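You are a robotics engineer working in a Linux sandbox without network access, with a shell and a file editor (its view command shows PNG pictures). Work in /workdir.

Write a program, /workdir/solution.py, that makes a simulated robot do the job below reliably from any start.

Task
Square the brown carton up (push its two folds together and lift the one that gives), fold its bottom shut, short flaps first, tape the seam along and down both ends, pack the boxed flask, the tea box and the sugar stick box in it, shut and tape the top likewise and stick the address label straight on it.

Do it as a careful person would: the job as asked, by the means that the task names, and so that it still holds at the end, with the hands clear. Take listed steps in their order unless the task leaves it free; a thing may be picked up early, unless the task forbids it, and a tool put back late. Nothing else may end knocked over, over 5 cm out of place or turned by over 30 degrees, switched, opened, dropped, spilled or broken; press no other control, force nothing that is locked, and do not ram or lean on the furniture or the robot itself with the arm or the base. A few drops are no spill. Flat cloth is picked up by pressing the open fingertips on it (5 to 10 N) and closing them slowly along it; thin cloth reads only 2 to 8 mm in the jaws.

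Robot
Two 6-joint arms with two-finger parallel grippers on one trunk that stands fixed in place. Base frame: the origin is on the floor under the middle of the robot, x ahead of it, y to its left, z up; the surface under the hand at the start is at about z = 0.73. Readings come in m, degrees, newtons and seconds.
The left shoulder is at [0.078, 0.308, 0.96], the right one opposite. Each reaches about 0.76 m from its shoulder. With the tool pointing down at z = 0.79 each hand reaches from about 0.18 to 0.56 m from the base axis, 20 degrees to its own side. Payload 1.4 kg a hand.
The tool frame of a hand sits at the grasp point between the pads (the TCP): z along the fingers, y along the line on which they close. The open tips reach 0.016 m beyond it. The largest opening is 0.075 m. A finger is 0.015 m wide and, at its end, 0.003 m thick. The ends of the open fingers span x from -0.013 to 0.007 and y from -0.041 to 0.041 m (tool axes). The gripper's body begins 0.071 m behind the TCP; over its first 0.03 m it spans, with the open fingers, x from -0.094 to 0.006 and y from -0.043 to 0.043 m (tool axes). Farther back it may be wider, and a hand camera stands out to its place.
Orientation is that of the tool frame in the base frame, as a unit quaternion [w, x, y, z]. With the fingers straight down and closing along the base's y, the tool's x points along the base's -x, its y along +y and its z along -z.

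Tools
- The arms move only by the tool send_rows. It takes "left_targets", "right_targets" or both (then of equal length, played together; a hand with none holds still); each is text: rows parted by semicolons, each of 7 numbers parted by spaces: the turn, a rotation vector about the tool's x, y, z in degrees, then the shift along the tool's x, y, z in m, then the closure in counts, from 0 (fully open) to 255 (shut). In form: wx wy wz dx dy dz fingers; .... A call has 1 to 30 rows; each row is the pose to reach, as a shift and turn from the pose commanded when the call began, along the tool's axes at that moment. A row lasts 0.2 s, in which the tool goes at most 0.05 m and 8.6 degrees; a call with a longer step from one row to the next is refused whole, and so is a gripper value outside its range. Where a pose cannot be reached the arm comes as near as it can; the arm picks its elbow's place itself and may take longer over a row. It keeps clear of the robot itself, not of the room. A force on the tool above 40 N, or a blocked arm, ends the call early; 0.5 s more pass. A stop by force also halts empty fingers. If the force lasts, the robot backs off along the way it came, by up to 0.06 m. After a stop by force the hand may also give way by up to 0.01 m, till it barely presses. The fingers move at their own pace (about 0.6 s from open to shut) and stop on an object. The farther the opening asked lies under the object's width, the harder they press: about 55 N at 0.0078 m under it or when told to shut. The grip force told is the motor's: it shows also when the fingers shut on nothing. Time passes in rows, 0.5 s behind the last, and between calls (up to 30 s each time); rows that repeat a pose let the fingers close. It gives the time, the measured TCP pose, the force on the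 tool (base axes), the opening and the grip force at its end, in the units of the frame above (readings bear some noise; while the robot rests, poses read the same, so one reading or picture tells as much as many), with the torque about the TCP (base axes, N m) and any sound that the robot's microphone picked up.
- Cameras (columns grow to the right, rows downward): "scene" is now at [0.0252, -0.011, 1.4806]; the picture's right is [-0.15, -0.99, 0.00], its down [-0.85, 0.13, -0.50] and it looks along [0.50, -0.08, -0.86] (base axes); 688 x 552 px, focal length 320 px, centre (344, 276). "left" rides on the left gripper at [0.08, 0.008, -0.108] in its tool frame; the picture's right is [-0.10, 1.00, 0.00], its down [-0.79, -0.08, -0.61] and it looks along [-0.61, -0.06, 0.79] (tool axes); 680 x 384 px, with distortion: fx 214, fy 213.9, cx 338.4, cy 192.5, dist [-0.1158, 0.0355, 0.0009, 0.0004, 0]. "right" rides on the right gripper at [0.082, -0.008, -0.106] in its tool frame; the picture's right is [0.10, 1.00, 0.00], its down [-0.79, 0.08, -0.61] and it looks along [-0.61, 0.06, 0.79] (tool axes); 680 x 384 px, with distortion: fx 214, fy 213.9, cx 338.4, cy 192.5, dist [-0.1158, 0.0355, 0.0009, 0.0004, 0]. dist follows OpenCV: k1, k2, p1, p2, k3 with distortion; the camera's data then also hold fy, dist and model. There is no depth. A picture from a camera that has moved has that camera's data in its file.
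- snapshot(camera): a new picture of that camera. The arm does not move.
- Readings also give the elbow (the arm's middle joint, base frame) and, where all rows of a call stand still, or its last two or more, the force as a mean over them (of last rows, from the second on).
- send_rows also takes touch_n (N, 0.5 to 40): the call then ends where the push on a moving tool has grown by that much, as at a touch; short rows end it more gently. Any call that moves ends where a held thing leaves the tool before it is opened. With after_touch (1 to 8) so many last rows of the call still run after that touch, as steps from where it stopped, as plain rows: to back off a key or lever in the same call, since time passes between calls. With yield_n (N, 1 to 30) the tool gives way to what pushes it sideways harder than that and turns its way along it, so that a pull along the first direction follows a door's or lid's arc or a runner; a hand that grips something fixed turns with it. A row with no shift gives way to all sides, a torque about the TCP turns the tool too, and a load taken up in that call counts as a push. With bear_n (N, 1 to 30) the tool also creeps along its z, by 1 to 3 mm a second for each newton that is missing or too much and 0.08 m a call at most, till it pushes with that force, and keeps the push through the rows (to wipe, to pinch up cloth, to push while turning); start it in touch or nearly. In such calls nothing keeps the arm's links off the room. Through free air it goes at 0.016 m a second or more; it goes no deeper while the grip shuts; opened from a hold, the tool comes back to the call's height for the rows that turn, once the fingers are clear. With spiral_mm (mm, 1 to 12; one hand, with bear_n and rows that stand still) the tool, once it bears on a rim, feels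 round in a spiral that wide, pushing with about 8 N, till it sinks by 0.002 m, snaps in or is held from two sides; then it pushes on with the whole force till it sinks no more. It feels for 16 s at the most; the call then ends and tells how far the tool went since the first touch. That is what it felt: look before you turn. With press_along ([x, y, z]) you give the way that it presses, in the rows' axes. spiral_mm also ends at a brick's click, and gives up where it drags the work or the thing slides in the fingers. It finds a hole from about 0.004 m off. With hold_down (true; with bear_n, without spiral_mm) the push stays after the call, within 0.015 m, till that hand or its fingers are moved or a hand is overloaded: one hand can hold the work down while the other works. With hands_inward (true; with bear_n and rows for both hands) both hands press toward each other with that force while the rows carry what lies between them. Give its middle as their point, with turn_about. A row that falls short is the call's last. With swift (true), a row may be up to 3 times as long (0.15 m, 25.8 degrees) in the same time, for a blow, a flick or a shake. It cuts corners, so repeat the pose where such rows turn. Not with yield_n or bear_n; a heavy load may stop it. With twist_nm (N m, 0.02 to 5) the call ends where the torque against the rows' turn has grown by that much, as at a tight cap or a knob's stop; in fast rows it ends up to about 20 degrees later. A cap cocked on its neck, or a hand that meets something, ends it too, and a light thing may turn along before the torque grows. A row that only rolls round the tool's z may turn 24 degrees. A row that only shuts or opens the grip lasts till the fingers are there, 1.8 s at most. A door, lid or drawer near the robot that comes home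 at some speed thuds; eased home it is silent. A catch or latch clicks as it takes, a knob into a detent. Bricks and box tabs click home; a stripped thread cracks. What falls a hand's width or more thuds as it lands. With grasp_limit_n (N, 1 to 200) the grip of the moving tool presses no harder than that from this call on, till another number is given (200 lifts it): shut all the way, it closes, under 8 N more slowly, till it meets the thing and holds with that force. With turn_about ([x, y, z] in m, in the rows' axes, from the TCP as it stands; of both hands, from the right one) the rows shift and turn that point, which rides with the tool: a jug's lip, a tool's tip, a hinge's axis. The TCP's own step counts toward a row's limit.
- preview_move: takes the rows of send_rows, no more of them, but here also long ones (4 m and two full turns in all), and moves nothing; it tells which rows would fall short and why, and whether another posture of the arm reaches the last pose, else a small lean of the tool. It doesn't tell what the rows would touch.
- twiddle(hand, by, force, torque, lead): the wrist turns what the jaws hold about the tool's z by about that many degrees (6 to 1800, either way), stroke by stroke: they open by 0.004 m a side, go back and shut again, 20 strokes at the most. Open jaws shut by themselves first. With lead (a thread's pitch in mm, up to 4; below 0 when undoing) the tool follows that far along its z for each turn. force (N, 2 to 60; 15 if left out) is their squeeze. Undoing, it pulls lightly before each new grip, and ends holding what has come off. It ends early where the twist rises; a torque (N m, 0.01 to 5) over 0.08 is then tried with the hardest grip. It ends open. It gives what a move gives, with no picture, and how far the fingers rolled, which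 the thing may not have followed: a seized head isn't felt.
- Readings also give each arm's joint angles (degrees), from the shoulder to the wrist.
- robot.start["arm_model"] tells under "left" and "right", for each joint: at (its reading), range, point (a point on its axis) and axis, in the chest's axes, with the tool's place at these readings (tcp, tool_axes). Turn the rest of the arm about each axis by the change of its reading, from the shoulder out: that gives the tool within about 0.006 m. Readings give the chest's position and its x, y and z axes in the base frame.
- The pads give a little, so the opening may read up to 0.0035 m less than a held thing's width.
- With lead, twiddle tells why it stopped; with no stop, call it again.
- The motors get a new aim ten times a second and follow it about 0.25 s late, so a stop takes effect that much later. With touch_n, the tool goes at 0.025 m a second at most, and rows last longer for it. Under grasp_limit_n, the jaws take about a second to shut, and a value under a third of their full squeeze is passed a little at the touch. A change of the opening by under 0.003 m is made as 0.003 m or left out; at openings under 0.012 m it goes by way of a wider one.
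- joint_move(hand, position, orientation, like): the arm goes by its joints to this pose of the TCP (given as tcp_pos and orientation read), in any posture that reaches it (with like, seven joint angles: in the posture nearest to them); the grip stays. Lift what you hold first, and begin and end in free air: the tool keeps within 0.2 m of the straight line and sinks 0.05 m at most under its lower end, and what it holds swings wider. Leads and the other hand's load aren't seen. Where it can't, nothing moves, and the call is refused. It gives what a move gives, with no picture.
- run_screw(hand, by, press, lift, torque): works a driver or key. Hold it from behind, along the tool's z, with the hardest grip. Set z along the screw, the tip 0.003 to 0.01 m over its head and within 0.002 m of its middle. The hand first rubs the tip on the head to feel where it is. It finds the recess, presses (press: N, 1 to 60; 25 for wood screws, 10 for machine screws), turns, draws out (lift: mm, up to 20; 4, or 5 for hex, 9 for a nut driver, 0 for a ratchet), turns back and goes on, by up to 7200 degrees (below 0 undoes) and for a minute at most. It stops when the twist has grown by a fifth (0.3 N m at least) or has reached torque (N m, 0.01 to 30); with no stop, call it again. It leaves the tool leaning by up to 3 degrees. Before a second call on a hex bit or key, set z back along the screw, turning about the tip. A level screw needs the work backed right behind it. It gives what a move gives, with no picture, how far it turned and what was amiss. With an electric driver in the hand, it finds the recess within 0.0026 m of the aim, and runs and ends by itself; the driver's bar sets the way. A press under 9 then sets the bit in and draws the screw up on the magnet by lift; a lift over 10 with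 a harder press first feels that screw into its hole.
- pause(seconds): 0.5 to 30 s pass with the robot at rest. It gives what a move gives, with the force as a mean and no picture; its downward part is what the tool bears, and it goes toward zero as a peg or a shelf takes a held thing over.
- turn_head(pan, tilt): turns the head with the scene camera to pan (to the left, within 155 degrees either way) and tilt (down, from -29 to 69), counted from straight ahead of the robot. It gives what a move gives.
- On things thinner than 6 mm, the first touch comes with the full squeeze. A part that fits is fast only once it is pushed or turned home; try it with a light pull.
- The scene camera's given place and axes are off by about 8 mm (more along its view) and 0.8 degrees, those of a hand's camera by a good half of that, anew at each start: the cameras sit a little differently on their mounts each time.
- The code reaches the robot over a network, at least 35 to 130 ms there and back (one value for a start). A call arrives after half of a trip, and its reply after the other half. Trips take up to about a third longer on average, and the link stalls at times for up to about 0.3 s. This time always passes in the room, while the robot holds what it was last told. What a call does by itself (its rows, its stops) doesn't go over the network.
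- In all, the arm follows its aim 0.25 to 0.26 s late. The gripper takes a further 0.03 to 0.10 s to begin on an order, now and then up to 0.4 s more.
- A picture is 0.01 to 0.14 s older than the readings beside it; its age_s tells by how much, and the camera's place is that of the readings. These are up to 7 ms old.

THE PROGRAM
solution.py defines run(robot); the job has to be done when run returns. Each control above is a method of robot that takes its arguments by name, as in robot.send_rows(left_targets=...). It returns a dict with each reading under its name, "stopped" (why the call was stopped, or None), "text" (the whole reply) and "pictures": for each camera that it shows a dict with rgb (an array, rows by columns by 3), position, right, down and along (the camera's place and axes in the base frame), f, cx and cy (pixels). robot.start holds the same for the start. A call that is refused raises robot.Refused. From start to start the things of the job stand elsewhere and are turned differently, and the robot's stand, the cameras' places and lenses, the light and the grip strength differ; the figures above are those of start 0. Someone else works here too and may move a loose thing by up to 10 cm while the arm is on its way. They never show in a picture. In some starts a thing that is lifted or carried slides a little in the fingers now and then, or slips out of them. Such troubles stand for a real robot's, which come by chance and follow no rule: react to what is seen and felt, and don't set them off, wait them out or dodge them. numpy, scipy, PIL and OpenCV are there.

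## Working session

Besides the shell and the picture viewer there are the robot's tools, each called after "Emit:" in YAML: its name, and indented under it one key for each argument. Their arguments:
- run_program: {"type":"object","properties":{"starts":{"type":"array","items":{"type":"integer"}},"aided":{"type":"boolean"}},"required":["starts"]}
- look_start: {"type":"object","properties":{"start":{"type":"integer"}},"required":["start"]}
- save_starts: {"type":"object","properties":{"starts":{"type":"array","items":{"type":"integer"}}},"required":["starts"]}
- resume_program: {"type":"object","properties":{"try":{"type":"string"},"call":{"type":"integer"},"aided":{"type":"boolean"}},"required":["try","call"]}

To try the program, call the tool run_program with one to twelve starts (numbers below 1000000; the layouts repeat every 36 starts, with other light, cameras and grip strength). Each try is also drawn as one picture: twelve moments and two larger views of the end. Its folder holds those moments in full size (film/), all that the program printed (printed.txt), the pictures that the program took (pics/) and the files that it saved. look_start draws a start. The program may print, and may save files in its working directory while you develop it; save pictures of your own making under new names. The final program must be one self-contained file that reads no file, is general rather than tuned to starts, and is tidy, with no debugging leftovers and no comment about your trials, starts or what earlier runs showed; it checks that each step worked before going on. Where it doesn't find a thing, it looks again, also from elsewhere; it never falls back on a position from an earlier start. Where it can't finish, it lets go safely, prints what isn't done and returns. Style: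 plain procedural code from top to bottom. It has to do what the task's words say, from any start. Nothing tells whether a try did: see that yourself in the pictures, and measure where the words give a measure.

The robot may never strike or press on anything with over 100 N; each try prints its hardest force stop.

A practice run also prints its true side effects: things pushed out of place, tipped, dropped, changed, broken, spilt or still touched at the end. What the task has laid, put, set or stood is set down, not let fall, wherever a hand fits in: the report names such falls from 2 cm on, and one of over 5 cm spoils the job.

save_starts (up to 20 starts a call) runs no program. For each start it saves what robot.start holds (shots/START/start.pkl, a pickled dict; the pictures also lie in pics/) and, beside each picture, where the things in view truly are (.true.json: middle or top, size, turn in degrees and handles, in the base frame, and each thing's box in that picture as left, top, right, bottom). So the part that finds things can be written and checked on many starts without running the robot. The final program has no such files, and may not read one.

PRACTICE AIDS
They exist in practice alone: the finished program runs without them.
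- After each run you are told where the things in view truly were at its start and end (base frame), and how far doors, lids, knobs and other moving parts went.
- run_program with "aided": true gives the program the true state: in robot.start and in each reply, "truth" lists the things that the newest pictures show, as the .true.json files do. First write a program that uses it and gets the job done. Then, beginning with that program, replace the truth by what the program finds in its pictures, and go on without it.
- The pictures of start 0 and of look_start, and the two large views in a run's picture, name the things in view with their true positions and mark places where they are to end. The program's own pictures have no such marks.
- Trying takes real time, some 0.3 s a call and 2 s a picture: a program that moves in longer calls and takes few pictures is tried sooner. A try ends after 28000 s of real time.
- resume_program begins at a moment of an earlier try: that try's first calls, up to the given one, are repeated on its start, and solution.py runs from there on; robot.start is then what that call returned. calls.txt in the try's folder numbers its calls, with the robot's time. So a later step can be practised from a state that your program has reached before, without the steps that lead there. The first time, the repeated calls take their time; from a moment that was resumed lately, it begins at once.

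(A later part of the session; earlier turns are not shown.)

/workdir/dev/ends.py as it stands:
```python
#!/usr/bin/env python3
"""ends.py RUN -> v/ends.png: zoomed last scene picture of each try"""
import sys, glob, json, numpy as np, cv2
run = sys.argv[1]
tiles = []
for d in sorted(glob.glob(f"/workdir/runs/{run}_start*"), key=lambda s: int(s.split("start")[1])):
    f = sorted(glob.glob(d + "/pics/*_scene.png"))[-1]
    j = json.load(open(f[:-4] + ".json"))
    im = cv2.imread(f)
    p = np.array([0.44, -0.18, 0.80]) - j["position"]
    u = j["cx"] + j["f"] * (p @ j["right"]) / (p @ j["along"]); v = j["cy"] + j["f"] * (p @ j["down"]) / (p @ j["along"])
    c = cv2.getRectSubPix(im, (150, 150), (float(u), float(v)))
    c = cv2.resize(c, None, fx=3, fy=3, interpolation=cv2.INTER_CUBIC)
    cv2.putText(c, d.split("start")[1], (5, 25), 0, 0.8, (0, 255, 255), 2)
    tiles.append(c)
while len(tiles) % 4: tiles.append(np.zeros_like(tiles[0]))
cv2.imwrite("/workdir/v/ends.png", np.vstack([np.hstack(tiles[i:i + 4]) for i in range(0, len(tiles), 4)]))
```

View /workdir/v/ends.png

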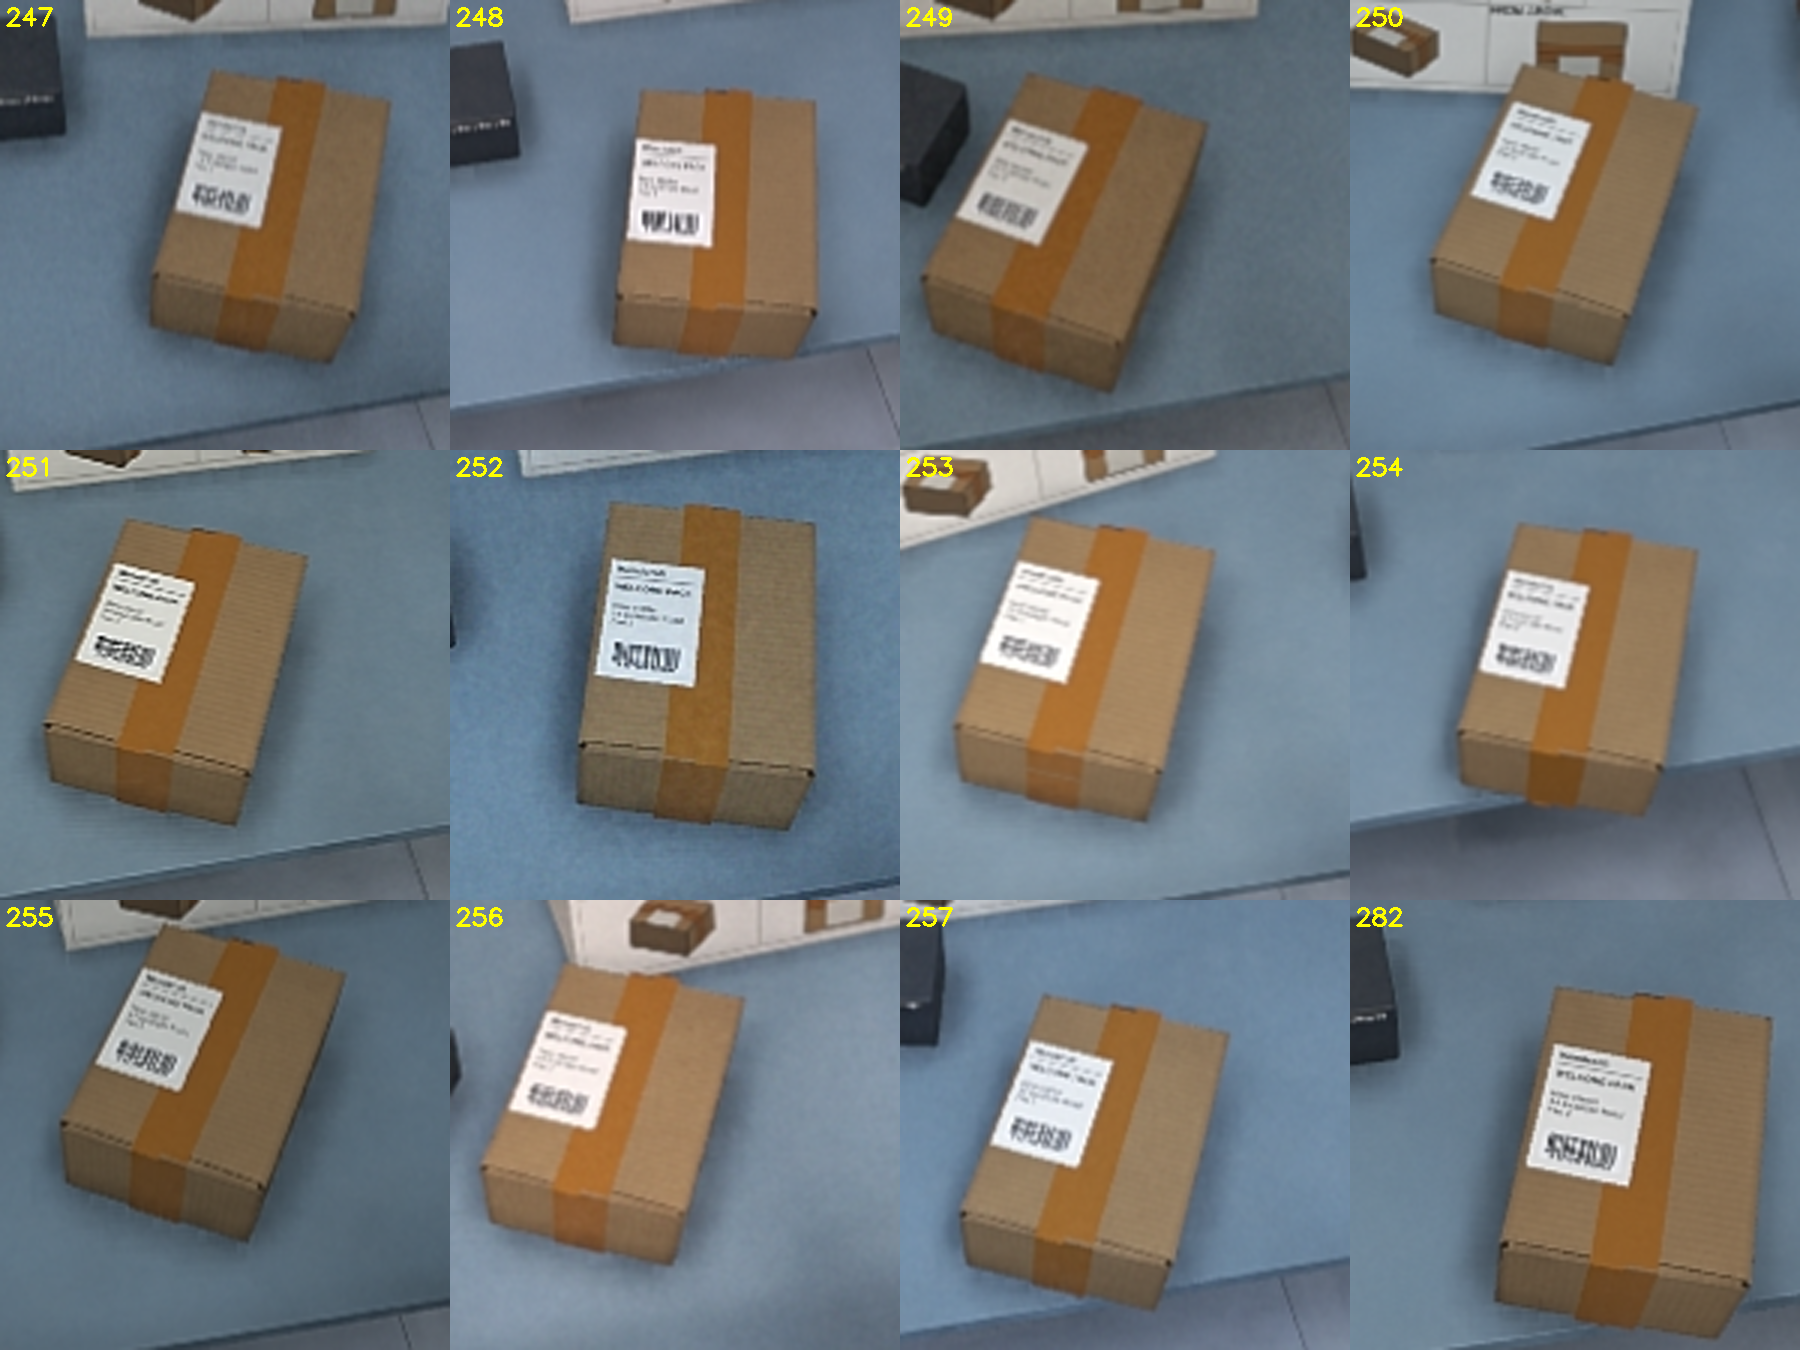

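View /workdir/v/tapes.png

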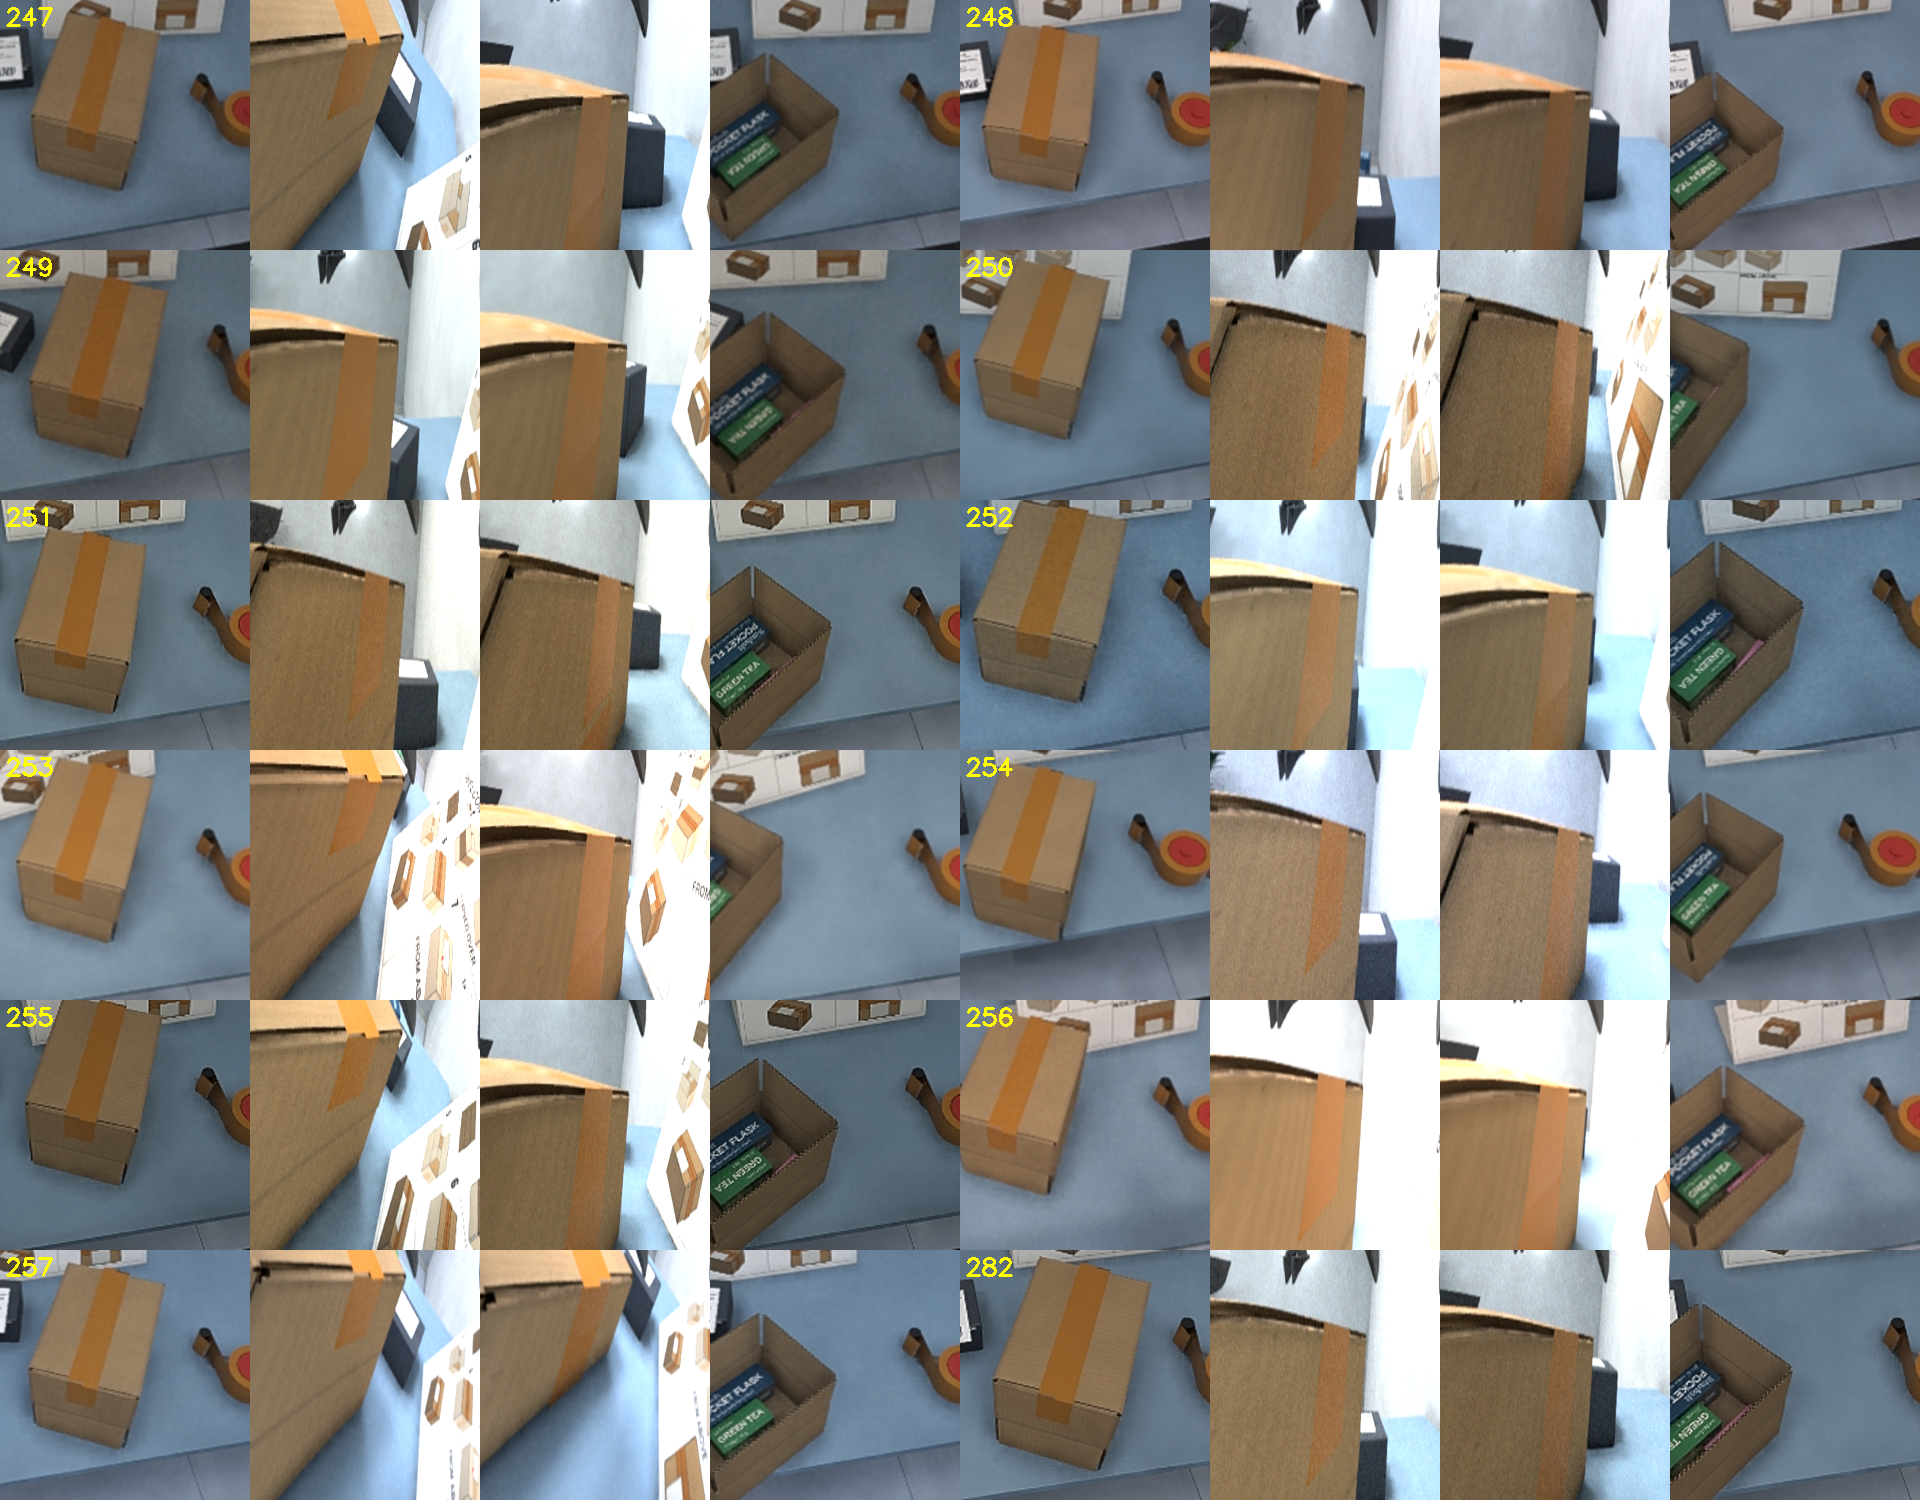

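Emit:
run_program:
  starts: [258,259,260,261,262,263,264,265,266,267,268,269]

```text
start 258: the program ran to its end; ended at 936 s after 511 calls; force stops 0; side effects: none; picture: runs/155_start258/film.png
truly, at the start (base frame, m): boxed flask middle [0.447, 0.199, 0.757], turned -94.0 degrees; brown carton inside top [0.472, -0.153, 0.818], turned -93.0 degrees; tea box middle [0.618, 0.25, 0.751], turned -66.0 degrees; sugar stick box middle [0.577, 0.067, 0.747], turned -2.0 degrees; address label middle [0.692, 0.1, 0.805], turned -84.0 degrees; brown carton left bottom flap middle [0.428, -0.116, 0.739], turned to 0.0 degrees (shut 90.0, open 0.0); brown carton front bottom flap middle [0.422, -0.15, 0.732], turned to 0.0 degrees (shut 90.0, open 0.0); brown carton left wall middle [0.518, -0.12, 0.739], turned to 2.0 degrees (shut 90.0, open 0.0); brown carton back bottom flap middle [0.414, -0.32, 0.742], turned to 0.0 degrees (shut 90.0, open 0.0); brown carton back wall middle [0.507, -0.325, 0.742], turned to 178.0 degrees (shut 90.0, open 0.0); brown carton left top flap middle [0.608, -0.125, 0.739], turned to 0.0 degrees (shut 90.0, open 0.0); brown carton back top flap middle [0.601, -0.33, 0.742], turned to 0.0 degrees (shut 90.0, open 0.0); label feeder middle [0.718, 0.103, 0.767], turned -84.0 degrees
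truly, at the end (base frame, m): brown carton middle [0.453, -0.253, 0.782], turned 148.0 degrees; sugar stick box middle [0.51, -0.252, 0.755], turned -32.0 degrees; address label middle [0.516, -0.142, 0.835], turned -123.0 degrees
truly, parts that move: brown carton left bottom flap turns from 90 (shut) to 0 (open) degrees: 0 at the start, -0.4 to 153.2 on the way, 89.7 at the end; brown carton front bottom flap turns from 90 (shut) to 0 (open) degrees: 0 at the start, -2.5 to 90.3 on the way, 90 at the end; brown carton left wall turns from 90 (shut) to 0 (open) degrees: 2 at the start, 2 to 105.1 on the way, 87.7 at the end; brown carton back bottom flap turns from 90 (shut) to 0 (open) degrees: 0 at the start, -8.6 to 90.3 on the way, 90 at the end; brown carton back wall turns from 90 (shut) to 0 (open) degrees: 178 at the start, 74.9 to 178 on the way, 92.3 at the end; brown carton left top flap turns from 90 (shut) to 0 (open) degrees: 0 at the start, -4.7 to 115.1 on the way, 90 at the end; brown carton back top flap turns from 90 (shut) to 0 (open) degrees: 0 at the start, -3.2 to 90.3 on the way, 90.2 at the end; brown carton front top flap turns from 90 (shut) to 0 (open) degrees: 0 at the start, -2.6 to 90.3 on the way, 90.2 at the end
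Trying to pack the tea: the tea was moved.
Trying to pack the sugar: stopped in row 5 (left hand): the held thing left the tool; the commanded pose is now the measured one.
The carton is packed, taped and labelled.

start 259: the program ran to its end; ended at 905 s after 481 calls; force stops 0; side effects: none; picture: runs/155_start259/film.png
truly, at the start (base frame, m): brown carton middle [0.433, -0.155, 0.732], turned -85.0 degrees; boxed flask middle [0.375, 0.236, 0.757], turned 98.0 degrees; brown carton inside top [0.388, -0.159, 0.818], turned -85.0 degrees; tea box middle [0.51, 0.205, 0.751], turned 96.0 degrees; sugar stick box middle [0.418, 0.051, 0.747], turned 24.0 degrees; address label middle [0.653, 0.177, 0.805], turned -79.0 degrees; brown carton left bottom flap middle [0.34, -0.128, 0.739], turned to 0.0 degrees (shut 90.0, open 0.0); brown carton front bottom flap middle [0.339, -0.163, 0.732], turned to 0.0 degrees (shut 90.0, open 0.0); brown carton left wall middle [0.429, -0.12, 0.739], turned to 2.0 degrees (shut 90.0, open 0.0); brown carton left top flap middle [0.519, -0.111, 0.739], turned to 0.0 degrees (shut 90.0, open 0.0); brown carton back bottom flap middle [0.354, -0.332, 0.742], turned to 0.0 degrees (shut 90.0, open 0.0); brown carton front top flap middle [0.526, -0.146, 0.732], turned to 0.0 degrees (shut 90.0, open 0.0); brown carton back wall middle [0.448, -0.324, 0.742], turned to 178.0 degrees (shut 90.0, open 0.0); brown carton back top flap middle [0.541, -0.315, 0.742], turned to 0.0 degrees (shut 90.0, open 0.0)
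truly, at the end (base frame, m): brown carton middle [0.426, -0.212, 0.782], turned 154.0 degrees; brown carton inside top [0.464, -0.134, 0.738], turned 154.0 degrees; sugar stick box middle [0.49, -0.211, 0.755], turned -29.0 degrees; address label middle [0.477, -0.095, 0.835], turned -117.0 degrees
truly, parts that move: brown carton left bottom flap turns from 90 (shut) to 0 (open) degrees: 0 at the start, -0.2 to 119.3 on the way, 89.7 at the end; brown carton front bottom flap turns from 90 (shut) to 0 (open) degrees: 0 at the start, -1.2 to 90.3 on the way, 90 at the end; brown carton left wall turns from 90 (shut) to 0 (open) degrees: 2 at the start, 2 to 107.8 on the way, 88.5 at the end; brown carton left top flap turns from 90 (shut) to 0 (open) degrees: 0 at the start, -4.1 to 115.3 on the way, 90 at the end; brown carton back bottom flap turns from 90 (shut) to 0 (open) degrees: 0 at the start, -8 to 90.3 on the way, 90 at the end; brown carton front top flap turns from 90 (shut) to 0 (open) degrees: 0 at the start, -3.4 to 90.3 on the way, 90.2 at the end; brown carton back wall turns from 90 (shut) to 0 (open) degrees: 178 at the start, 72.2 to 178 on the way, 91.5 at the end; brown carton back top flap turns from 90 (shut) to 0 (open) degrees: 0 at the start, -1 to 90.3 on the way, 90.2 at the end
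Trying to pack the flask: the flask was moved.
The carton is packed, taped and labelled.

start 260: the program ran to its end; ended at 906 s after 486 calls; force stops 0; side effects: none; picture: runs/155_start260/film.png
truly, at the start (base frame, m): brown carton middle [0.489, -0.107, 0.732], turned -80.0 degrees; boxed flask middle [0.422, 0.148, 0.757], turned -92.0 degrees; brown carton inside top [0.445, -0.114, 0.818], turned -80.0 degrees; tea box middle [0.525, 0.305, 0.751], turned 108.0 degrees; sugar stick box middle [0.528, 0.119, 0.747], turned -13.0 degrees; address label middle [0.652, 0.206, 0.805], turned -85.0 degrees; brown carton left bottom flap middle [0.395, -0.087, 0.739], turned to 0.0 degrees (shut 90.0, open 0.0); brown carton front bottom flap middle [0.397, -0.122, 0.732], turned to 0.0 degrees (shut 90.0, open 0.0); brown carton left wall middle [0.483, -0.072, 0.739], turned to 2.0 degrees (shut 90.0, open 0.0); brown carton back bottom flap middle [0.425, -0.29, 0.742], turned to 0.0 degrees (shut 90.0, open 0.0); brown carton back wall middle [0.517, -0.274, 0.742], turned to 178.0 degrees (shut 90.0, open 0.0); brown carton left top flap middle [0.572, -0.057, 0.739], turned to 0.0 degrees (shut 90.0, open 0.0); label feeder middle [0.677, 0.208, 0.767], turned -85.0 degrees; brown carton back top flap middle [0.61, -0.259, 0.742], turned to 0.0 degrees (shut 90.0, open 0.0)
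truly, at the end (base frame, m): brown carton middle [0.448, -0.231, 0.782], turned 148.0 degrees; brown carton inside top [0.493, -0.157, 0.738], turned 148.0 degrees; sugar stick box middle [0.51, -0.234, 0.755], turned -33.0 degrees; address label middle [0.509, -0.116, 0.835], turned -122.0 degrees
truly, parts that move: brown carton left bottom flap turns from 90 (shut) to 0 (open) degrees: 0 at the start, -1 to 113.5 on the way, 89.7 at the end; brown carton front bottom flap turns from 90 (shut) to 0 (open) degrees: 0 at the start, -1.5 to 90.3 on the way, 90 at the end; brown carton left wall turns from 90 (shut) to 0 (open) degrees: 2 at the start, 2 to 108.9 on the way, 87.7 at the end; brown carton back bottom flap turns from 90 (shut) to 0 (open) degrees: 0 at the start, -9.1 to 90.3 on the way, 90 at the end; brown carton back wall turns from 90 (shut) to 0 (open) degrees: 178 at the start, 71.1 to 178 on the way, 92.3 at the end; brown carton left top flap turns from 90 (shut) to 0 (open) degrees: 0 at the start, -4.4 to 115.2 on the way, 90 at the end; brown carton back top flap turns from 90 (shut) to 0 (open) degrees: 0 at the start, -1.2 to 90.3 on the way, 90.2 at the end; brown carton front top flap turns from 90 (shut) to 0 (open) degrees: 0 at the start, -3.8 to 90.3 on the way, 90.2 at the end
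The carton is packed, taped and labelled.

start 261: the program ran to its end; ended at 1063 s after 571 calls; force stops 0; side effects: none; picture: runs/155_start261/film.png
truly, at the start (base frame, m): boxed flask middle [0.378, 0.195, 0.757], turned -90.0 degrees; brown carton inside top [0.487, -0.056, 0.818], turned -95.0 degrees; tea box middle [0.504, 0.3, 0.751], turned 173.0 degrees; sugar stick box middle [0.498, 0.122, 0.747], turned 0.0 degrees; address label middle [0.613, 0.21, 0.805], turned -90.0 degrees; brown carton front bottom flap middle [0.438, -0.051, 0.732], turned to 0.0 degrees (shut 90.0, open 0.0); brown carton left bottom flap middle [0.445, -0.016, 0.739], turned to 0.0 degrees (shut 90.0, open 0.0); brown carton back bottom flap middle [0.422, -0.22, 0.742], turned to 0.0 degrees (shut 90.0, open 0.0); brown carton left wall middle [0.535, -0.025, 0.739], turned to 2.0 degrees (shut 90.0, open 0.0); brown carton back wall middle [0.515, -0.229, 0.742], turned to 178.0 degrees (shut 90.0, open 0.0)
truly, at the end (base frame, m): brown carton middle [0.414, -0.205, 0.782], turned 153.0 degrees; brown carton inside top [0.454, -0.128, 0.738], turned 153.0 degrees; sugar stick box middle [0.48, -0.203, 0.755], turned -28.0 degrees; address label middle [0.479, -0.09, 0.835], turned -117.0 degrees
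truly, parts that move: brown carton front bottom flap turns from 90 (shut) to 0 (open) degrees: 0 at the start, -1.4 to 90.3 on the way, 90 at the end; brown carton left bottom flap turns from 90 (shut) to 0 (open) degrees: 0 at the start, -0.2 to 120.1 on the way, 89.8 at the end; brown carton back bottom flap turns from 90 (shut) to 0 (open) degrees: 0 at the start, -7.5 to 90.3 on the way, 90 at the end; brown carton left wall turns from 90 (shut) to 0 (open) degrees: 2 at the start, 2 to 105.1 on the way, 90.8 at the end; brown carton back wall turns from 90 (shut) to 0 (open) degrees: 178 at the start, 74.9 to 178 on the way, 89.2 at the end; brown carton left top flap turns from 90 (shut) to 0 (open) degrees: 0 at the start, -4.4 to 115 on the way, 90 at the end; brown carton front top flap turns from 90 (shut) to 0 (open) degrees: 0 at the start, -2 to 90.3 on the way, 90.2 at the end; brown carton back top flap turns from 90 (shut) to 0 (open) degrees: 0 at the start, -1.9 to 90.3 on the way, 90.2 at the end
Trying to square the carton: the tea isn't in the jaws.
Starting the strip: stopped in row 6 (right hand): the held thing left the tool; the commanded pose is now the measured one.
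The carton is packed, taped and labelled.

start 262: the program ran to its end; ended at 1136 s after 614 calls; force stops 0; side effects: none; picture: runs/155_start262/film.png
truly, at the start (base frame, m): brown carton middle [0.296, -0.214, 0.732], turned -83.0 degrees; boxed flask middle [0.263, 0.082, 0.757], turned -78.0 degrees; brown carton inside top [0.252, -0.219, 0.818], turned -83.0 degrees; tea box middle [0.392, 0.043, 0.751], turned -12.0 degrees; sugar stick box middle [0.541, -0.094, 0.747], turned 30.0 degrees; address label middle [0.539, 0.059, 0.805], turned -86.0 degrees; brown carton left wall middle [0.292, -0.179, 0.739], turned to 2.0 degrees (shut 90.0, open 0.0); brown carton left top flap middle [0.381, -0.168, 0.739], turned to 0.0 degrees (shut 90.0, open 0.0); brown carton front top flap middle [0.389, -0.203, 0.732], turned to 0.0 degrees (shut 90.0, open 0.0); brown carton left bottom flap middle [0.203, -0.189, 0.739], turned to 0.0 degrees (shut 90.0, open 0.0); brown carton front bottom flap middle [0.203, -0.225, 0.732], turned to 0.0 degrees (shut 90.0, open 0.0); brown carton back wall middle [0.316, -0.382, 0.742], turned to 178.0 degrees (shut 90.0, open 0.0); brown carton back top flap middle [0.409, -0.372, 0.742], turned to 0.0 degrees (shut 90.0, open 0.0); brown carton back bottom flap middle [0.223, -0.393, 0.742], turned to 0.0 degrees (shut 90.0, open 0.0); label feeder middle [0.565, 0.061, 0.767], turned -86.0 degrees
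truly, at the end (base frame, m): brown carton middle [0.417, -0.299, 0.782], turned 155.0 degrees; sugar stick box middle [0.476, -0.288, 0.755], turned 159.0 degrees; address label middle [0.471, -0.175, 0.835], turned -115.0 degrees; brown carton front top flap middle [0.435, -0.259, 0.833], turned to 90.2 degrees (shut 90.0, open 0.0); red tape gun middle [0.505, -0.679, 0.759], turned -6.0 degrees
truly, parts that move: brown carton left wall turns from 90 (shut) to 0 (open) degrees: 2 at the start, 2 to 107.1 on the way, 87.7 at the end; brown carton left top flap turns from 90 (shut) to 0 (open) degrees: 0 at the start, -3.8 to 115.2 on the way, 89.9 at the end; brown carton front top flap turns from 90 (shut) to 0 (open) degrees: 0 at the start, -1.9 to 90.3 on the way, 90.2 at the end; brown carton left bottom flap turns from 90 (shut) to 0 (open) degrees: 0 at the start, -0.1 to 119.3 on the way, 89.7 at the end; brown carton front bottom flap turns from 90 (shut) to 0 (open) degrees: 0 at the start, -1.5 to 90.3 on the way, 90 at the end; brown carton back wall turns from 90 (shut) to 0 (open) degrees: 178 at the start, 72.9 to 178 on the way, 92.3 at the end; brown carton back top flap turns from 90 (shut) to 0 (open) degrees: 0 at the start, -2 to 90.3 on the way, 90.2 at the end; brown carton back bottom flap turns from 90 (shut) to 0 (open) degrees: 0 at the start, -7.6 to 90.3 on the way, 90 at the end
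Trying to shut and tape the bottom: the tape has a gap.
Trying to pack the flask: the flask doesn't get down into the carton.
The carton is packed, taped and labelled.

start 263: the program ran to its end; ended at 984 s after 506 calls; force stops 0; side effects: none; picture: runs/155_start263/film.png
truly, at the start (base frame, m): boxed flask middle [0.258, 0.119, 0.757], turned -94.0 degrees; brown carton inside top [0.381, -0.093, 0.818], turned -95.0 degrees; tea box middle [0.413, 0.252, 0.751], turned -170.0 degrees; sugar stick box middle [0.381, 0.102, 0.747], turned -4.0 degrees; address label middle [0.55, 0.119, 0.805], turned -78.0 degrees; brown carton front bottom flap middle [0.332, -0.088, 0.732], turned to 0.0 degrees (shut 90.0, open 0.0); brown carton left bottom flap middle [0.339, -0.054, 0.739], turned to 0.0 degrees (shut 90.0, open 0.0); brown carton left wall middle [0.428, -0.062, 0.739], turned to 2.0 degrees (shut 90.0, open 0.0); brown carton back bottom flap middle [0.316, -0.258, 0.742], turned to 0.0 degrees (shut 90.0, open 0.0); brown carton back wall middle [0.409, -0.266, 0.742], turned to 178.0 degrees (shut 90.0, open 0.0); brown carton left top flap middle [0.518, -0.071, 0.739], turned to 0.0 degrees (shut 90.0, open 0.0); brown carton front top flap middle [0.518, -0.106, 0.732], turned to 0.0 degrees (shut 90.0, open 0.0); brown carton back top flap middle [0.503, -0.275, 0.742], turned to 0.0 degrees (shut 90.0, open 0.0); label feeder middle [0.575, 0.124, 0.767], turned -78.0 degrees; leaflet middle [0.722, -0.221, 0.863], turned -75.0 degrees
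truly, at the end (base frame, m): brown carton middle [0.403, -0.25, 0.782], turned 151.0 degrees; brown carton inside top [0.445, -0.174, 0.738], turned 151.0 degrees; sugar stick box middle [0.467, -0.255, 0.755], turned -27.0 degrees; address label middle [0.467, -0.136, 0.835], turned -119.0 degrees; red tape gun middle [0.524, -0.564, 0.759], turned 10.0 degrees
truly, parts that move: brown carton front bottom flap turns from 90 (shut) to 0 (open) degrees: 0 at the start, -1.5 to 90.3 on the way, 90 at the end; brown carton left bottom flap turns from 90 (shut) to 0 (open) degrees: 0 at the start, 0 to 126.9 on the way, 89.7 at the end; brown carton left wall turns from 90 (shut) to 0 (open) degrees: 2 at the start, 2 to 135 on the way, 88.8 at the end; brown carton back bottom flap turns from 90 (shut) to 0 (open) degrees: 0 at the start, -7.9 to 90.3 on the way, 90 at the end; brown carton back wall turns from 90 (shut) to 0 (open) degrees: 178 at the start, 45 to 178 on the way, 91.2 at the end; brown carton left top flap turns from 90 (shut) to 0 (open) degrees: 0 at the start, -5.9 to 115.3 on the way, 90 at the end; brown carton front top flap turns from 90 (shut) to 0 (open) degrees: 0 at the start, -3 to 90.3 on the way, 90.2 at the end; brown carton back top flap turns from 90 (shut) to 0 (open) degrees: 0 at the start, -1.7 to 90.3 on the way, 90.2 at the end
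Starting the strip: stopped in row 5 (right hand): the held thing left the tool; the commanded pose is now the measured one.
The carton is packed, taped and labelled.

start 264: the program ran to its end; ended at 904 s after 497 calls; force stops 0; side effects: none; picture: runs/155_start264/film.png
truly, at the start (base frame, m): brown carton middle [0.479, -0.23, 0.732], turned -71.0 degrees; boxed flask middle [0.332, 0.095, 0.757], turned -86.0 degrees; brown carton inside top [0.437, -0.244, 0.818], turned -71.0 degrees; tea box middle [0.459, 0.054, 0.751], turned 18.0 degrees; sugar stick box middle [0.479, 0.201, 0.747], turned -163.0 degrees; address label middle [0.635, -0.009, 0.805], turned -86.0 degrees; brown carton left bottom flap middle [0.382, -0.226, 0.739], turned to 0.0 degrees (shut 90.0, open 0.0); brown carton front bottom flap middle [0.39, -0.261, 0.732], turned to 0.0 degrees (shut 90.0, open 0.0); brown carton left wall middle [0.467, -0.196, 0.739], turned to 2.0 degrees (shut 90.0, open 0.0); brown carton left top flap middle [0.552, -0.167, 0.739], turned to 0.0 degrees (shut 90.0, open 0.0); brown carton back bottom flap middle [0.447, -0.421, 0.742], turned to 0.0 degrees (shut 90.0, open 0.0); brown carton front top flap middle [0.567, -0.198, 0.732], turned to 0.0 degrees (shut 90.0, open 0.0); brown carton back wall middle [0.535, -0.39, 0.742], turned to 178.0 degrees (shut 90.0, open 0.0); brown carton back top flap middle [0.624, -0.359, 0.742], turned to 0.0 degrees (shut 90.0, open 0.0); label feeder middle [0.661, -0.007, 0.767], turned -86.0 degrees
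truly, at the end (base frame, m): brown carton middle [0.426, -0.351, 0.782], turned 157.0 degrees; sugar stick box middle [0.486, -0.34, 0.755], turned 156.0 degrees; address label middle [0.478, -0.23, 0.836], turned -114.0 degrees; brown carton front top flap middle [0.443, -0.311, 0.833], turned to 90.2 degrees (shut 90.0, open 0.0); brown carton right top flap middle [0.386, -0.237, 0.829], turned to 89.9 degrees (shut 90.0, open 0.0); brown carton right wall middle [0.345, -0.222, 0.782], turned to 87.7 degrees (shut 90.0, open 0.0)
truly, parts that move: brown carton left bottom flap turns from 90 (shut) to 0 (open) degrees: 0 at the start, 0 to 118.5 on the way, 89.8 at the end; brown carton front bottom flap turns from 90 (shut) to 0 (open) degrees: 0 at the start, -0.9 to 90.3 on the way, 90 at the end; brown carton left wall turns from 90 (shut) to 0 (open) degrees: 2 at the start, 2 to 135 on the way, 87.7 at the end; brown carton left top flap turns from 90 (shut) to 0 (open) degrees: 0 at the start, -2.7 to 112.7 on the way, 90 at the end; brown carton back bottom flap turns from 90 (shut) to 0 (open) degrees: 0 at the start, -8 to 90.3 on the way, 90 at the end; brown carton front top flap turns from 90 (shut) to 0 (open) degrees: 0 at the start, -2.6 to 90.3 on the way, 90.2 at the end; brown carton back wall turns from 90 (shut) to 0 (open) degrees: 178 at the start, 45 to 178 on the way, 92.3 at the end; brown carton back top flap turns from 90 (shut) to 0 (open) degrees: 0 at the start, -1.6 to 90.3 on the way, 90.2 at the end
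The carton is packed, taped and labelled.

start 265: the program ran to its end; ended at 919 s after 505 calls; force stops 0; side effects: none; picture: runs/155_start265/film.png
truly, at the start (base frame, m): brown carton middle [0.48, -0.224, 0.732], turned -93.0 degrees; boxed flask middle [0.266, 0.058, 0.757], turned 96.0 degrees; brown carton inside top [0.436, -0.222, 0.818], turned -93.0 degrees; tea box middle [0.403, 0.119, 0.751], turned 27.0 degrees; sugar stick box middle [0.395, -0.005, 0.747], turned -134.0 degrees; address label middle [0.513, 0.06, 0.805], turned -90.0 degrees; brown carton front bottom flap middle [0.387, -0.22, 0.732], turned to 0.0 degrees (shut 90.0, open 0.0); brown carton left bottom flap middle [0.392, -0.185, 0.739], turned to 0.0 degrees (shut 90.0, open 0.0); brown carton back bottom flap middle [0.379, -0.389, 0.742], turned to 0.0 degrees (shut 90.0, open 0.0); brown carton left wall middle [0.482, -0.189, 0.739], turned to 2.0 degrees (shut 90.0, open 0.0); brown carton back wall middle [0.473, -0.394, 0.742], turned to 178.0 degrees (shut 90.0, open 0.0); brown carton left top flap middle [0.572, -0.193, 0.739], turned to 0.0 degrees (shut 90.0, open 0.0); brown carton front top flap middle [0.574, -0.228, 0.732], turned to 0.0 degrees (shut 90.0, open 0.0); brown carton back top flap middle [0.566, -0.398, 0.742], turned to 0.0 degrees (shut 90.0, open 0.0); label feeder middle [0.539, 0.06, 0.767], turned -90.0 degrees
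truly, at the end (base frame, m): brown carton middle [0.398, -0.271, 0.782], turned 151.0 degrees; sugar stick box middle [0.465, -0.274, 0.755], turned 151.0 degrees; address label middle [0.465, -0.159, 0.835], turned -121.0 degrees; red tape gun middle [0.444, -0.647, 0.759], turned 11.0 degrees; brown carton front top flap middle [0.419, -0.233, 0.833], turned to 90.2 degrees (shut 90.0, open 0.0)
truly, parts that move: brown carton front bottom flap turns from 90 (shut) to 0 (open) degrees: 0 at the start, -1 to 90.3 on the way, 90 at the end; brown carton left bottom flap turns from 90 (shut) to 0 (open) degrees: 0 at the start, 0 to 122.9 on the way, 89.7 at the end; brown carton back bottom flap turns from 90 (shut) to 0 (open) degrees: 0 at the start, -10.1 to 90.3 on the way, 90 at the end; brown carton left wall turns from 90 (shut) to 0 (open) degrees: 2 at the start, 2 to 101.8 on the way, 90.8 at the end; brown carton back wall turns from 90 (shut) to 0 (open) degrees: 178 at the start, 78.2 to 178 on the way, 89.2 at the end; brown carton left top flap turns from 90 (shut) to 0 (open) degrees: 0 at the start, -4.7 to 114.1 on the way, 89.9 at the end; brown carton front top flap turns from 90 (shut) to 0 (open) degrees: 0 at the start, -3 to 90.3 on the way, 90.2 at the end; brown carton back top flap turns from 90 (shut) to 0 (open) degrees: 0 at the start, -1.6 to 90.3 on the way, 90.2 at the end
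The carton is packed, taped and labelled.

start 266: the program ran to its end; ended at 962 s after 502 calls; force stops 0; side effects: none; picture: runs/155_start266/film.png
truly, at the start (base frame, m): brown carton middle [0.439, -0.098, 0.732], turned -105.0 degrees; boxed flask middle [0.309, 0.176, 0.757], turned -90.0 degrees; brown carton inside top [0.396, -0.087, 0.818], turned -105.0 degrees; tea box middle [0.41, 0.232, 0.751], turned -85.0 degrees; sugar stick box middle [0.568, 0.097, 0.747], turned 5.0 degrees; address label middle [0.618, 0.211, 0.805], turned -91.0 degrees; brown carton left bottom flap middle [0.361, -0.041, 0.739], turned to 0.0 degrees (shut 90.0, open 0.0); brown carton front bottom flap middle [0.348, -0.074, 0.732], turned to 0.0 degrees (shut 90.0, open 0.0); brown carton left wall middle [0.448, -0.064, 0.739], turned to 2.0 degrees (shut 90.0, open 0.0); brown carton back bottom flap middle [0.304, -0.238, 0.742], turned to 0.0 degrees (shut 90.0, open 0.0); brown carton back wall middle [0.395, -0.262, 0.742], turned to 178.0 degrees (shut 90.0, open 0.0); brown carton left top flap middle [0.535, -0.088, 0.739], turned to 0.0 degrees (shut 90.0, open 0.0); brown carton front top flap middle [0.53, -0.123, 0.732], turned to 0.0 degrees (shut 90.0, open 0.0); brown carton back top flap middle [0.485, -0.287, 0.742], turned to 0.0 degrees (shut 90.0, open 0.0); label feeder middle [0.644, 0.211, 0.767], turned -91.0 degrees
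truly, at the end (base frame, m): brown carton middle [0.45, -0.206, 0.782], turned 148.0 degrees; brown carton inside top [0.496, -0.132, 0.738], turned 148.0 degrees; sugar stick box middle [0.518, -0.208, 0.755], turned -30.0 degrees; address label middle [0.522, -0.094, 0.835], turned -121.0 degrees
truly, parts that move: brown carton left bottom flap turns from 90 (shut) to 0 (open) degrees: 0 at the start, 0 to 125.9 on the way, 89.8 at the end; brown carton front bottom flap turns from 90 (shut) to 0 (open) degrees: 0 at the start, -1.3 to 90.3 on the way, 90 at the end; brown carton left wall turns from 90 (shut) to 0 (open) degrees: 2 at the start, 2 to 112.9 on the way, 90.2 at the end; brown carton back bottom flap turns from 90 (shut) to 0 (open) degrees: 0 at the start, -7 to 90.3 on the way, 90 at the end; brown carton back wall turns from 90 (shut) to 0 (open) degrees: 178 at the start, 67.1 to 178 on the way, 89.8 at the end; brown carton left top flap turns from 90 (shut) to 0 (open) degrees: 0 at the start, -4.1 to 115.1 on the way, 90 at the end; brown carton front top flap turns from 90 (shut) to 0 (open) degrees: 0 at the start, -2 to 90.3 on the way, 90.2 at the end; brown carton back top flap turns from 90 (shut) to 0 (open) degrees: 0 at the start, -1 to 90.3 on the way, 90.2 at the end
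Trying to square the carton: the flask was moved.
The carton is packed, taped and labelled.

start 267: the program ran to its end; ended at 935 s after 512 calls; force stops 0; side effects: none; picture: runs/155_start267/film.png
truly, at the start (base frame, m): brown carton middle [0.449, -0.279, 0.732], turned -81.0 degrees; boxed flask middle [0.358, 0.031, 0.757], turned -94.0 degrees; brown carton inside top [0.405, -0.286, 0.818], turned -81.0 degrees; tea box middle [0.484, 0.11, 0.751], turned -26.0 degrees; sugar stick box middle [0.523, -0.069, 0.747], turned 8.0 degrees; address label middle [0.62, 0.083, 0.805], turned -96.0 degrees; brown carton left bottom flap middle [0.355, -0.258, 0.739], turned to 0.0 degrees (shut 90.0, open 0.0); brown carton front bottom flap middle [0.357, -0.293, 0.732], turned to 0.0 degrees (shut 90.0, open 0.0); brown carton left wall middle [0.444, -0.244, 0.739], turned to 2.0 degrees (shut 90.0, open 0.0); brown carton back bottom flap middle [0.382, -0.461, 0.742], turned to 0.0 degrees (shut 90.0, open 0.0); brown carton left top flap middle [0.533, -0.231, 0.739], turned to 0.0 degrees (shut 90.0, open 0.0); brown carton back wall middle [0.475, -0.447, 0.742], turned to 178.0 degrees (shut 90.0, open 0.0); brown carton front top flap middle [0.542, -0.265, 0.732], turned to 0.0 degrees (shut 90.0, open 0.0); brown carton back top flap middle [0.568, -0.433, 0.742], turned to 0.0 degrees (shut 90.0, open 0.0)
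truly, at the end (base frame, m): brown carton middle [0.449, -0.234, 0.782], turned 152.0 degrees; brown carton inside top [0.489, -0.157, 0.738], turned 152.0 degrees; tea box middle [0.49, -0.152, 0.758], turned -28.0 degrees; sugar stick box middle [0.512, -0.23, 0.755], turned -29.0 degrees; address label middle [0.506, -0.116, 0.835], turned -118.0 degrees
truly, parts that move: brown carton left bottom flap turns from 90 (shut) to 0 (open) degrees: 0 at the start, 0 to 112.2 on the way, 89.7 at the end; brown carton front bottom flap turns from 90 (shut) to 0 (open) degrees: 0 at the start, -1.5 to 90.3 on the way, 90 at the end; brown carton left wall turns from 90 (shut) to 0 (open) degrees: 2 at the start, 2 to 103.8 on the way, 87.7 at the end; brown carton back bottom flap turns from 90 (shut) to 0 (open) degrees: 0 at the start, -9.1 to 90.3 on the way, 90 at the end; brown carton left top flap turns from 90 (shut) to 0 (open) degrees: 0 at the start, -4.1 to 115.1 on the way, 89.9 at the end; brown carton back wall turns from 90 (shut) to 0 (open) degrees: 178 at the start, 76.2 to 178 on the way, 92.3 at the end; brown carton front top flap turns from 90 (shut) to 0 (open) degrees: 0 at the start, -2.3 to 90.3 on the way, 90.2 at the end; brown carton back top flap turns from 90 (shut) to 0 (open) degrees: 0 at the start, -1.1 to 90.3 on the way, 90.2 at the end
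Trying to square the carton: the tea was moved.
The carton is packed, taped and labelled.

start 268: the program ran to its end; ended at 936 s after 496 calls; force stops 0; side effects: none; picture: runs/155_start268/film.png
truly, at the start (base frame, m): boxed flask middle [0.318, 0.051, 0.757], turned 84.0 degrees; brown carton inside top [0.452, -0.183, 0.818], turned -103.0 degrees; tea box middle [0.459, 0.156, 0.751], turned -5.0 degrees; sugar stick box middle [0.444, -0.003, 0.747], turned -9.0 degrees; address label middle [0.609, 0.086, 0.805], turned -102.0 degrees; brown carton front bottom flap middle [0.404, -0.172, 0.732], turned to 0.0 degrees (shut 90.0, open 0.0); brown carton back bottom flap middle [0.366, -0.338, 0.742], turned to 0.0 degrees (shut 90.0, open 0.0); brown carton left bottom flap middle [0.415, -0.139, 0.739], turned to 0.0 degrees (shut 90.0, open 0.0); brown carton back wall middle [0.458, -0.359, 0.742], turned to 178.0 degrees (shut 90.0, open 0.0); brown carton left wall middle [0.503, -0.159, 0.739], turned to 2.0 degrees (shut 90.0, open 0.0); brown carton front top flap middle [0.587, -0.214, 0.732], turned to 0.0 degrees (shut 90.0, open 0.0); brown carton left top flap middle [0.591, -0.178, 0.739], turned to 0.0 degrees (shut 90.0, open 0.0); brown carton back top flap middle [0.549, -0.379, 0.742], turned to 0.0 degrees (shut 90.0, open 0.0); label feeder middle [0.635, 0.081, 0.767], turned -102.0 degrees
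truly, at the end (base frame, m): brown carton middle [0.448, -0.238, 0.782], turned 150.0 degrees; brown carton inside top [0.491, -0.162, 0.738], turned 150.0 degrees; sugar stick box middle [0.512, -0.238, 0.755], turned -27.0 degrees; address label middle [0.511, -0.126, 0.835], turned -119.0 degrees; red tape gun middle [0.531, -0.609, 0.759], turned -14.0 degrees
truly, parts that move: brown carton front bottom flap turns from 90 (shut) to 0 (open) degrees: 0 at the start, -3.9 to 90.3 on the way, 90 at the end; brown carton back bottom flap turns from 90 (shut) to 0 (open) degrees: 0 at the start, -7.8 to 90.3 on the way, 90 at the end; brown carton left bottom flap turns from 90 (shut) to 0 (open) degrees: 0 at the start, 0 to 146.8 on the way, 89.8 at the end; brown carton back wall turns from 90 (shut) to 0 (open) degrees: 178 at the start, 74.1 to 178 on the way, 92.3 at the end; brown carton left wall turns from 90 (shut) to 0 (open) degrees: 2 at the start, 2 to 105.9 on the way, 87.7 at the end; brown carton front top flap turns from 90 (shut) to 0 (open) degrees: 0 at the start, -3.1 to 90.3 on the way, 90.2 at the end; brown carton left top flap turns from 90 (shut) to 0 (open) degrees: 0 at the start, -3.6 to 115.3 on the way, 90 at the end; brown carton back top flap turns from 90 (shut) to 0 (open) degrees: 0 at the start, -1 to 90.3 on the way, 90.2 at the end
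The carton is packed, taped and labelled.

start 269: the program ran to its end; ended at 929 s after 516 calls; force stops 0; side effects: sugar stick box was let fall 2 cm into its place; picture: runs/155_start269/film.png
truly, at the start (base frame, m): boxed flask middle [0.378, 0.095, 0.757], turned -90.0 degrees; brown carton inside top [0.443, -0.165, 0.818], turned -90.0 degrees; tea box middle [0.502, 0.211, 0.751], turned -57.0 degrees; sugar stick box middle [0.532, 0.002, 0.747], turned 166.0 degrees; address label middle [0.613, 0.11, 0.805], turned -90.0 degrees; brown carton front bottom flap middle [0.394, -0.165, 0.732], turned to 0.0 degrees (shut 90.0, open 0.0); brown carton left bottom flap middle [0.398, -0.13, 0.739], turned to 0.0 degrees (shut 90.0, open 0.0); brown carton back bottom flap middle [0.394, -0.335, 0.742], turned to 0.0 degrees (shut 90.0, open 0.0); brown carton left wall middle [0.488, -0.13, 0.739], turned to 2.0 degrees (shut 90.0, open 0.0); brown carton back wall middle [0.488, -0.335, 0.742], turned to 178.0 degrees (shut 90.0, open 0.0); brown carton left top flap middle [0.578, -0.13, 0.739], turned to 0.0 degrees (shut 90.0, open 0.0); brown carton front top flap middle [0.582, -0.165, 0.732], turned to 0.0 degrees (shut 90.0, open 0.0); brown carton back top flap middle [0.582, -0.335, 0.742], turned to 0.0 degrees (shut 90.0, open 0.0)
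truly, at the end (base frame, m): brown carton middle [0.426, -0.233, 0.782], turned 155.0 degrees; brown carton inside top [0.463, -0.154, 0.738], turned 155.0 degrees; sugar stick box middle [0.49, -0.223, 0.755], turned 154.0 degrees; address label middle [0.479, -0.11, 0.835], turned -115.0 degrees; red tape gun middle [0.543, -0.595, 0.759], turned 12.0 degrees
truly, parts that move: brown carton front bottom flap turns from 90 (shut) to 0 (open) degrees: 0 at the start, -0.5 to 90.3 on the way, 90 at the end; brown carton left bottom flap turns from 90 (shut) to 0 (open) degrees: 0 at the start, 0 to 120 on the way, 89.8 at the end; brown carton back bottom flap turns from 90 (shut) to 0 (open) degrees: 0 at the start, -8.3 to 90.3 on the way, 90 at the end; brown carton left wall turns from 90 (shut) to 0 (open) degrees: 2 at the start, 2 to 103.8 on the way, 89.6 at the end; brown carton back wall turns from 90 (shut) to 0 (open) degrees: 178 at the start, 76.2 to 178 on the way, 90.4 at the end; brown carton left top flap turns from 90 (shut) to 0 (open) degrees: 0 at the start, -3.8 to 115.2 on the way, 89.9 at the end; brown carton front top flap turns from 90 (shut) to 0 (open) degrees: 0 at the start, -1.7 to 90.3 on the way, 90.2 at the end; brown carton back top flap turns from 90 (shut) to 0 (open) degrees: 0 at the start, -1.6 to 90.3 on the way, 90.2 at the end
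Trying to put the gun back: the gun doesn't get down to the table.
The carton is packed, taped and labelled.
```

```bash
cd /workdir && python3 dev/ends.py 155; python3 dev/tapes.py 155; python3 dev/gunback.py 155
```

```text
258 [247, 494]
259 [244, 453]
260 [262, 469]
261 [347, 549]
262 [279, 287, 363, 592]
263 [277, 490]
264 [274, 475]
265 [280, 482]
266 [282, 487]
267 [293, 497]
268 [277, 480]
269 [269, 471]
258 gun off by 27 mm, 2 deg
259 gun off by 2 mm, -0 deg
260 gun off by 32 mm, -16 deg
261 gun off by 5 mm, 0 deg
262 gun off by 3 mm, 0 deg
263 gun off by 2 mm, 1 deg
264 gun off by 4 mm, 0 deg
265 gun off by 3 mm, 1 deg
266 gun off by 4 mm, 1 deg
267 gun off by 22 mm, 0 deg
268 gun off by 5 mm, 1 deg
269 gun off by 5 mm, 2 deg
```

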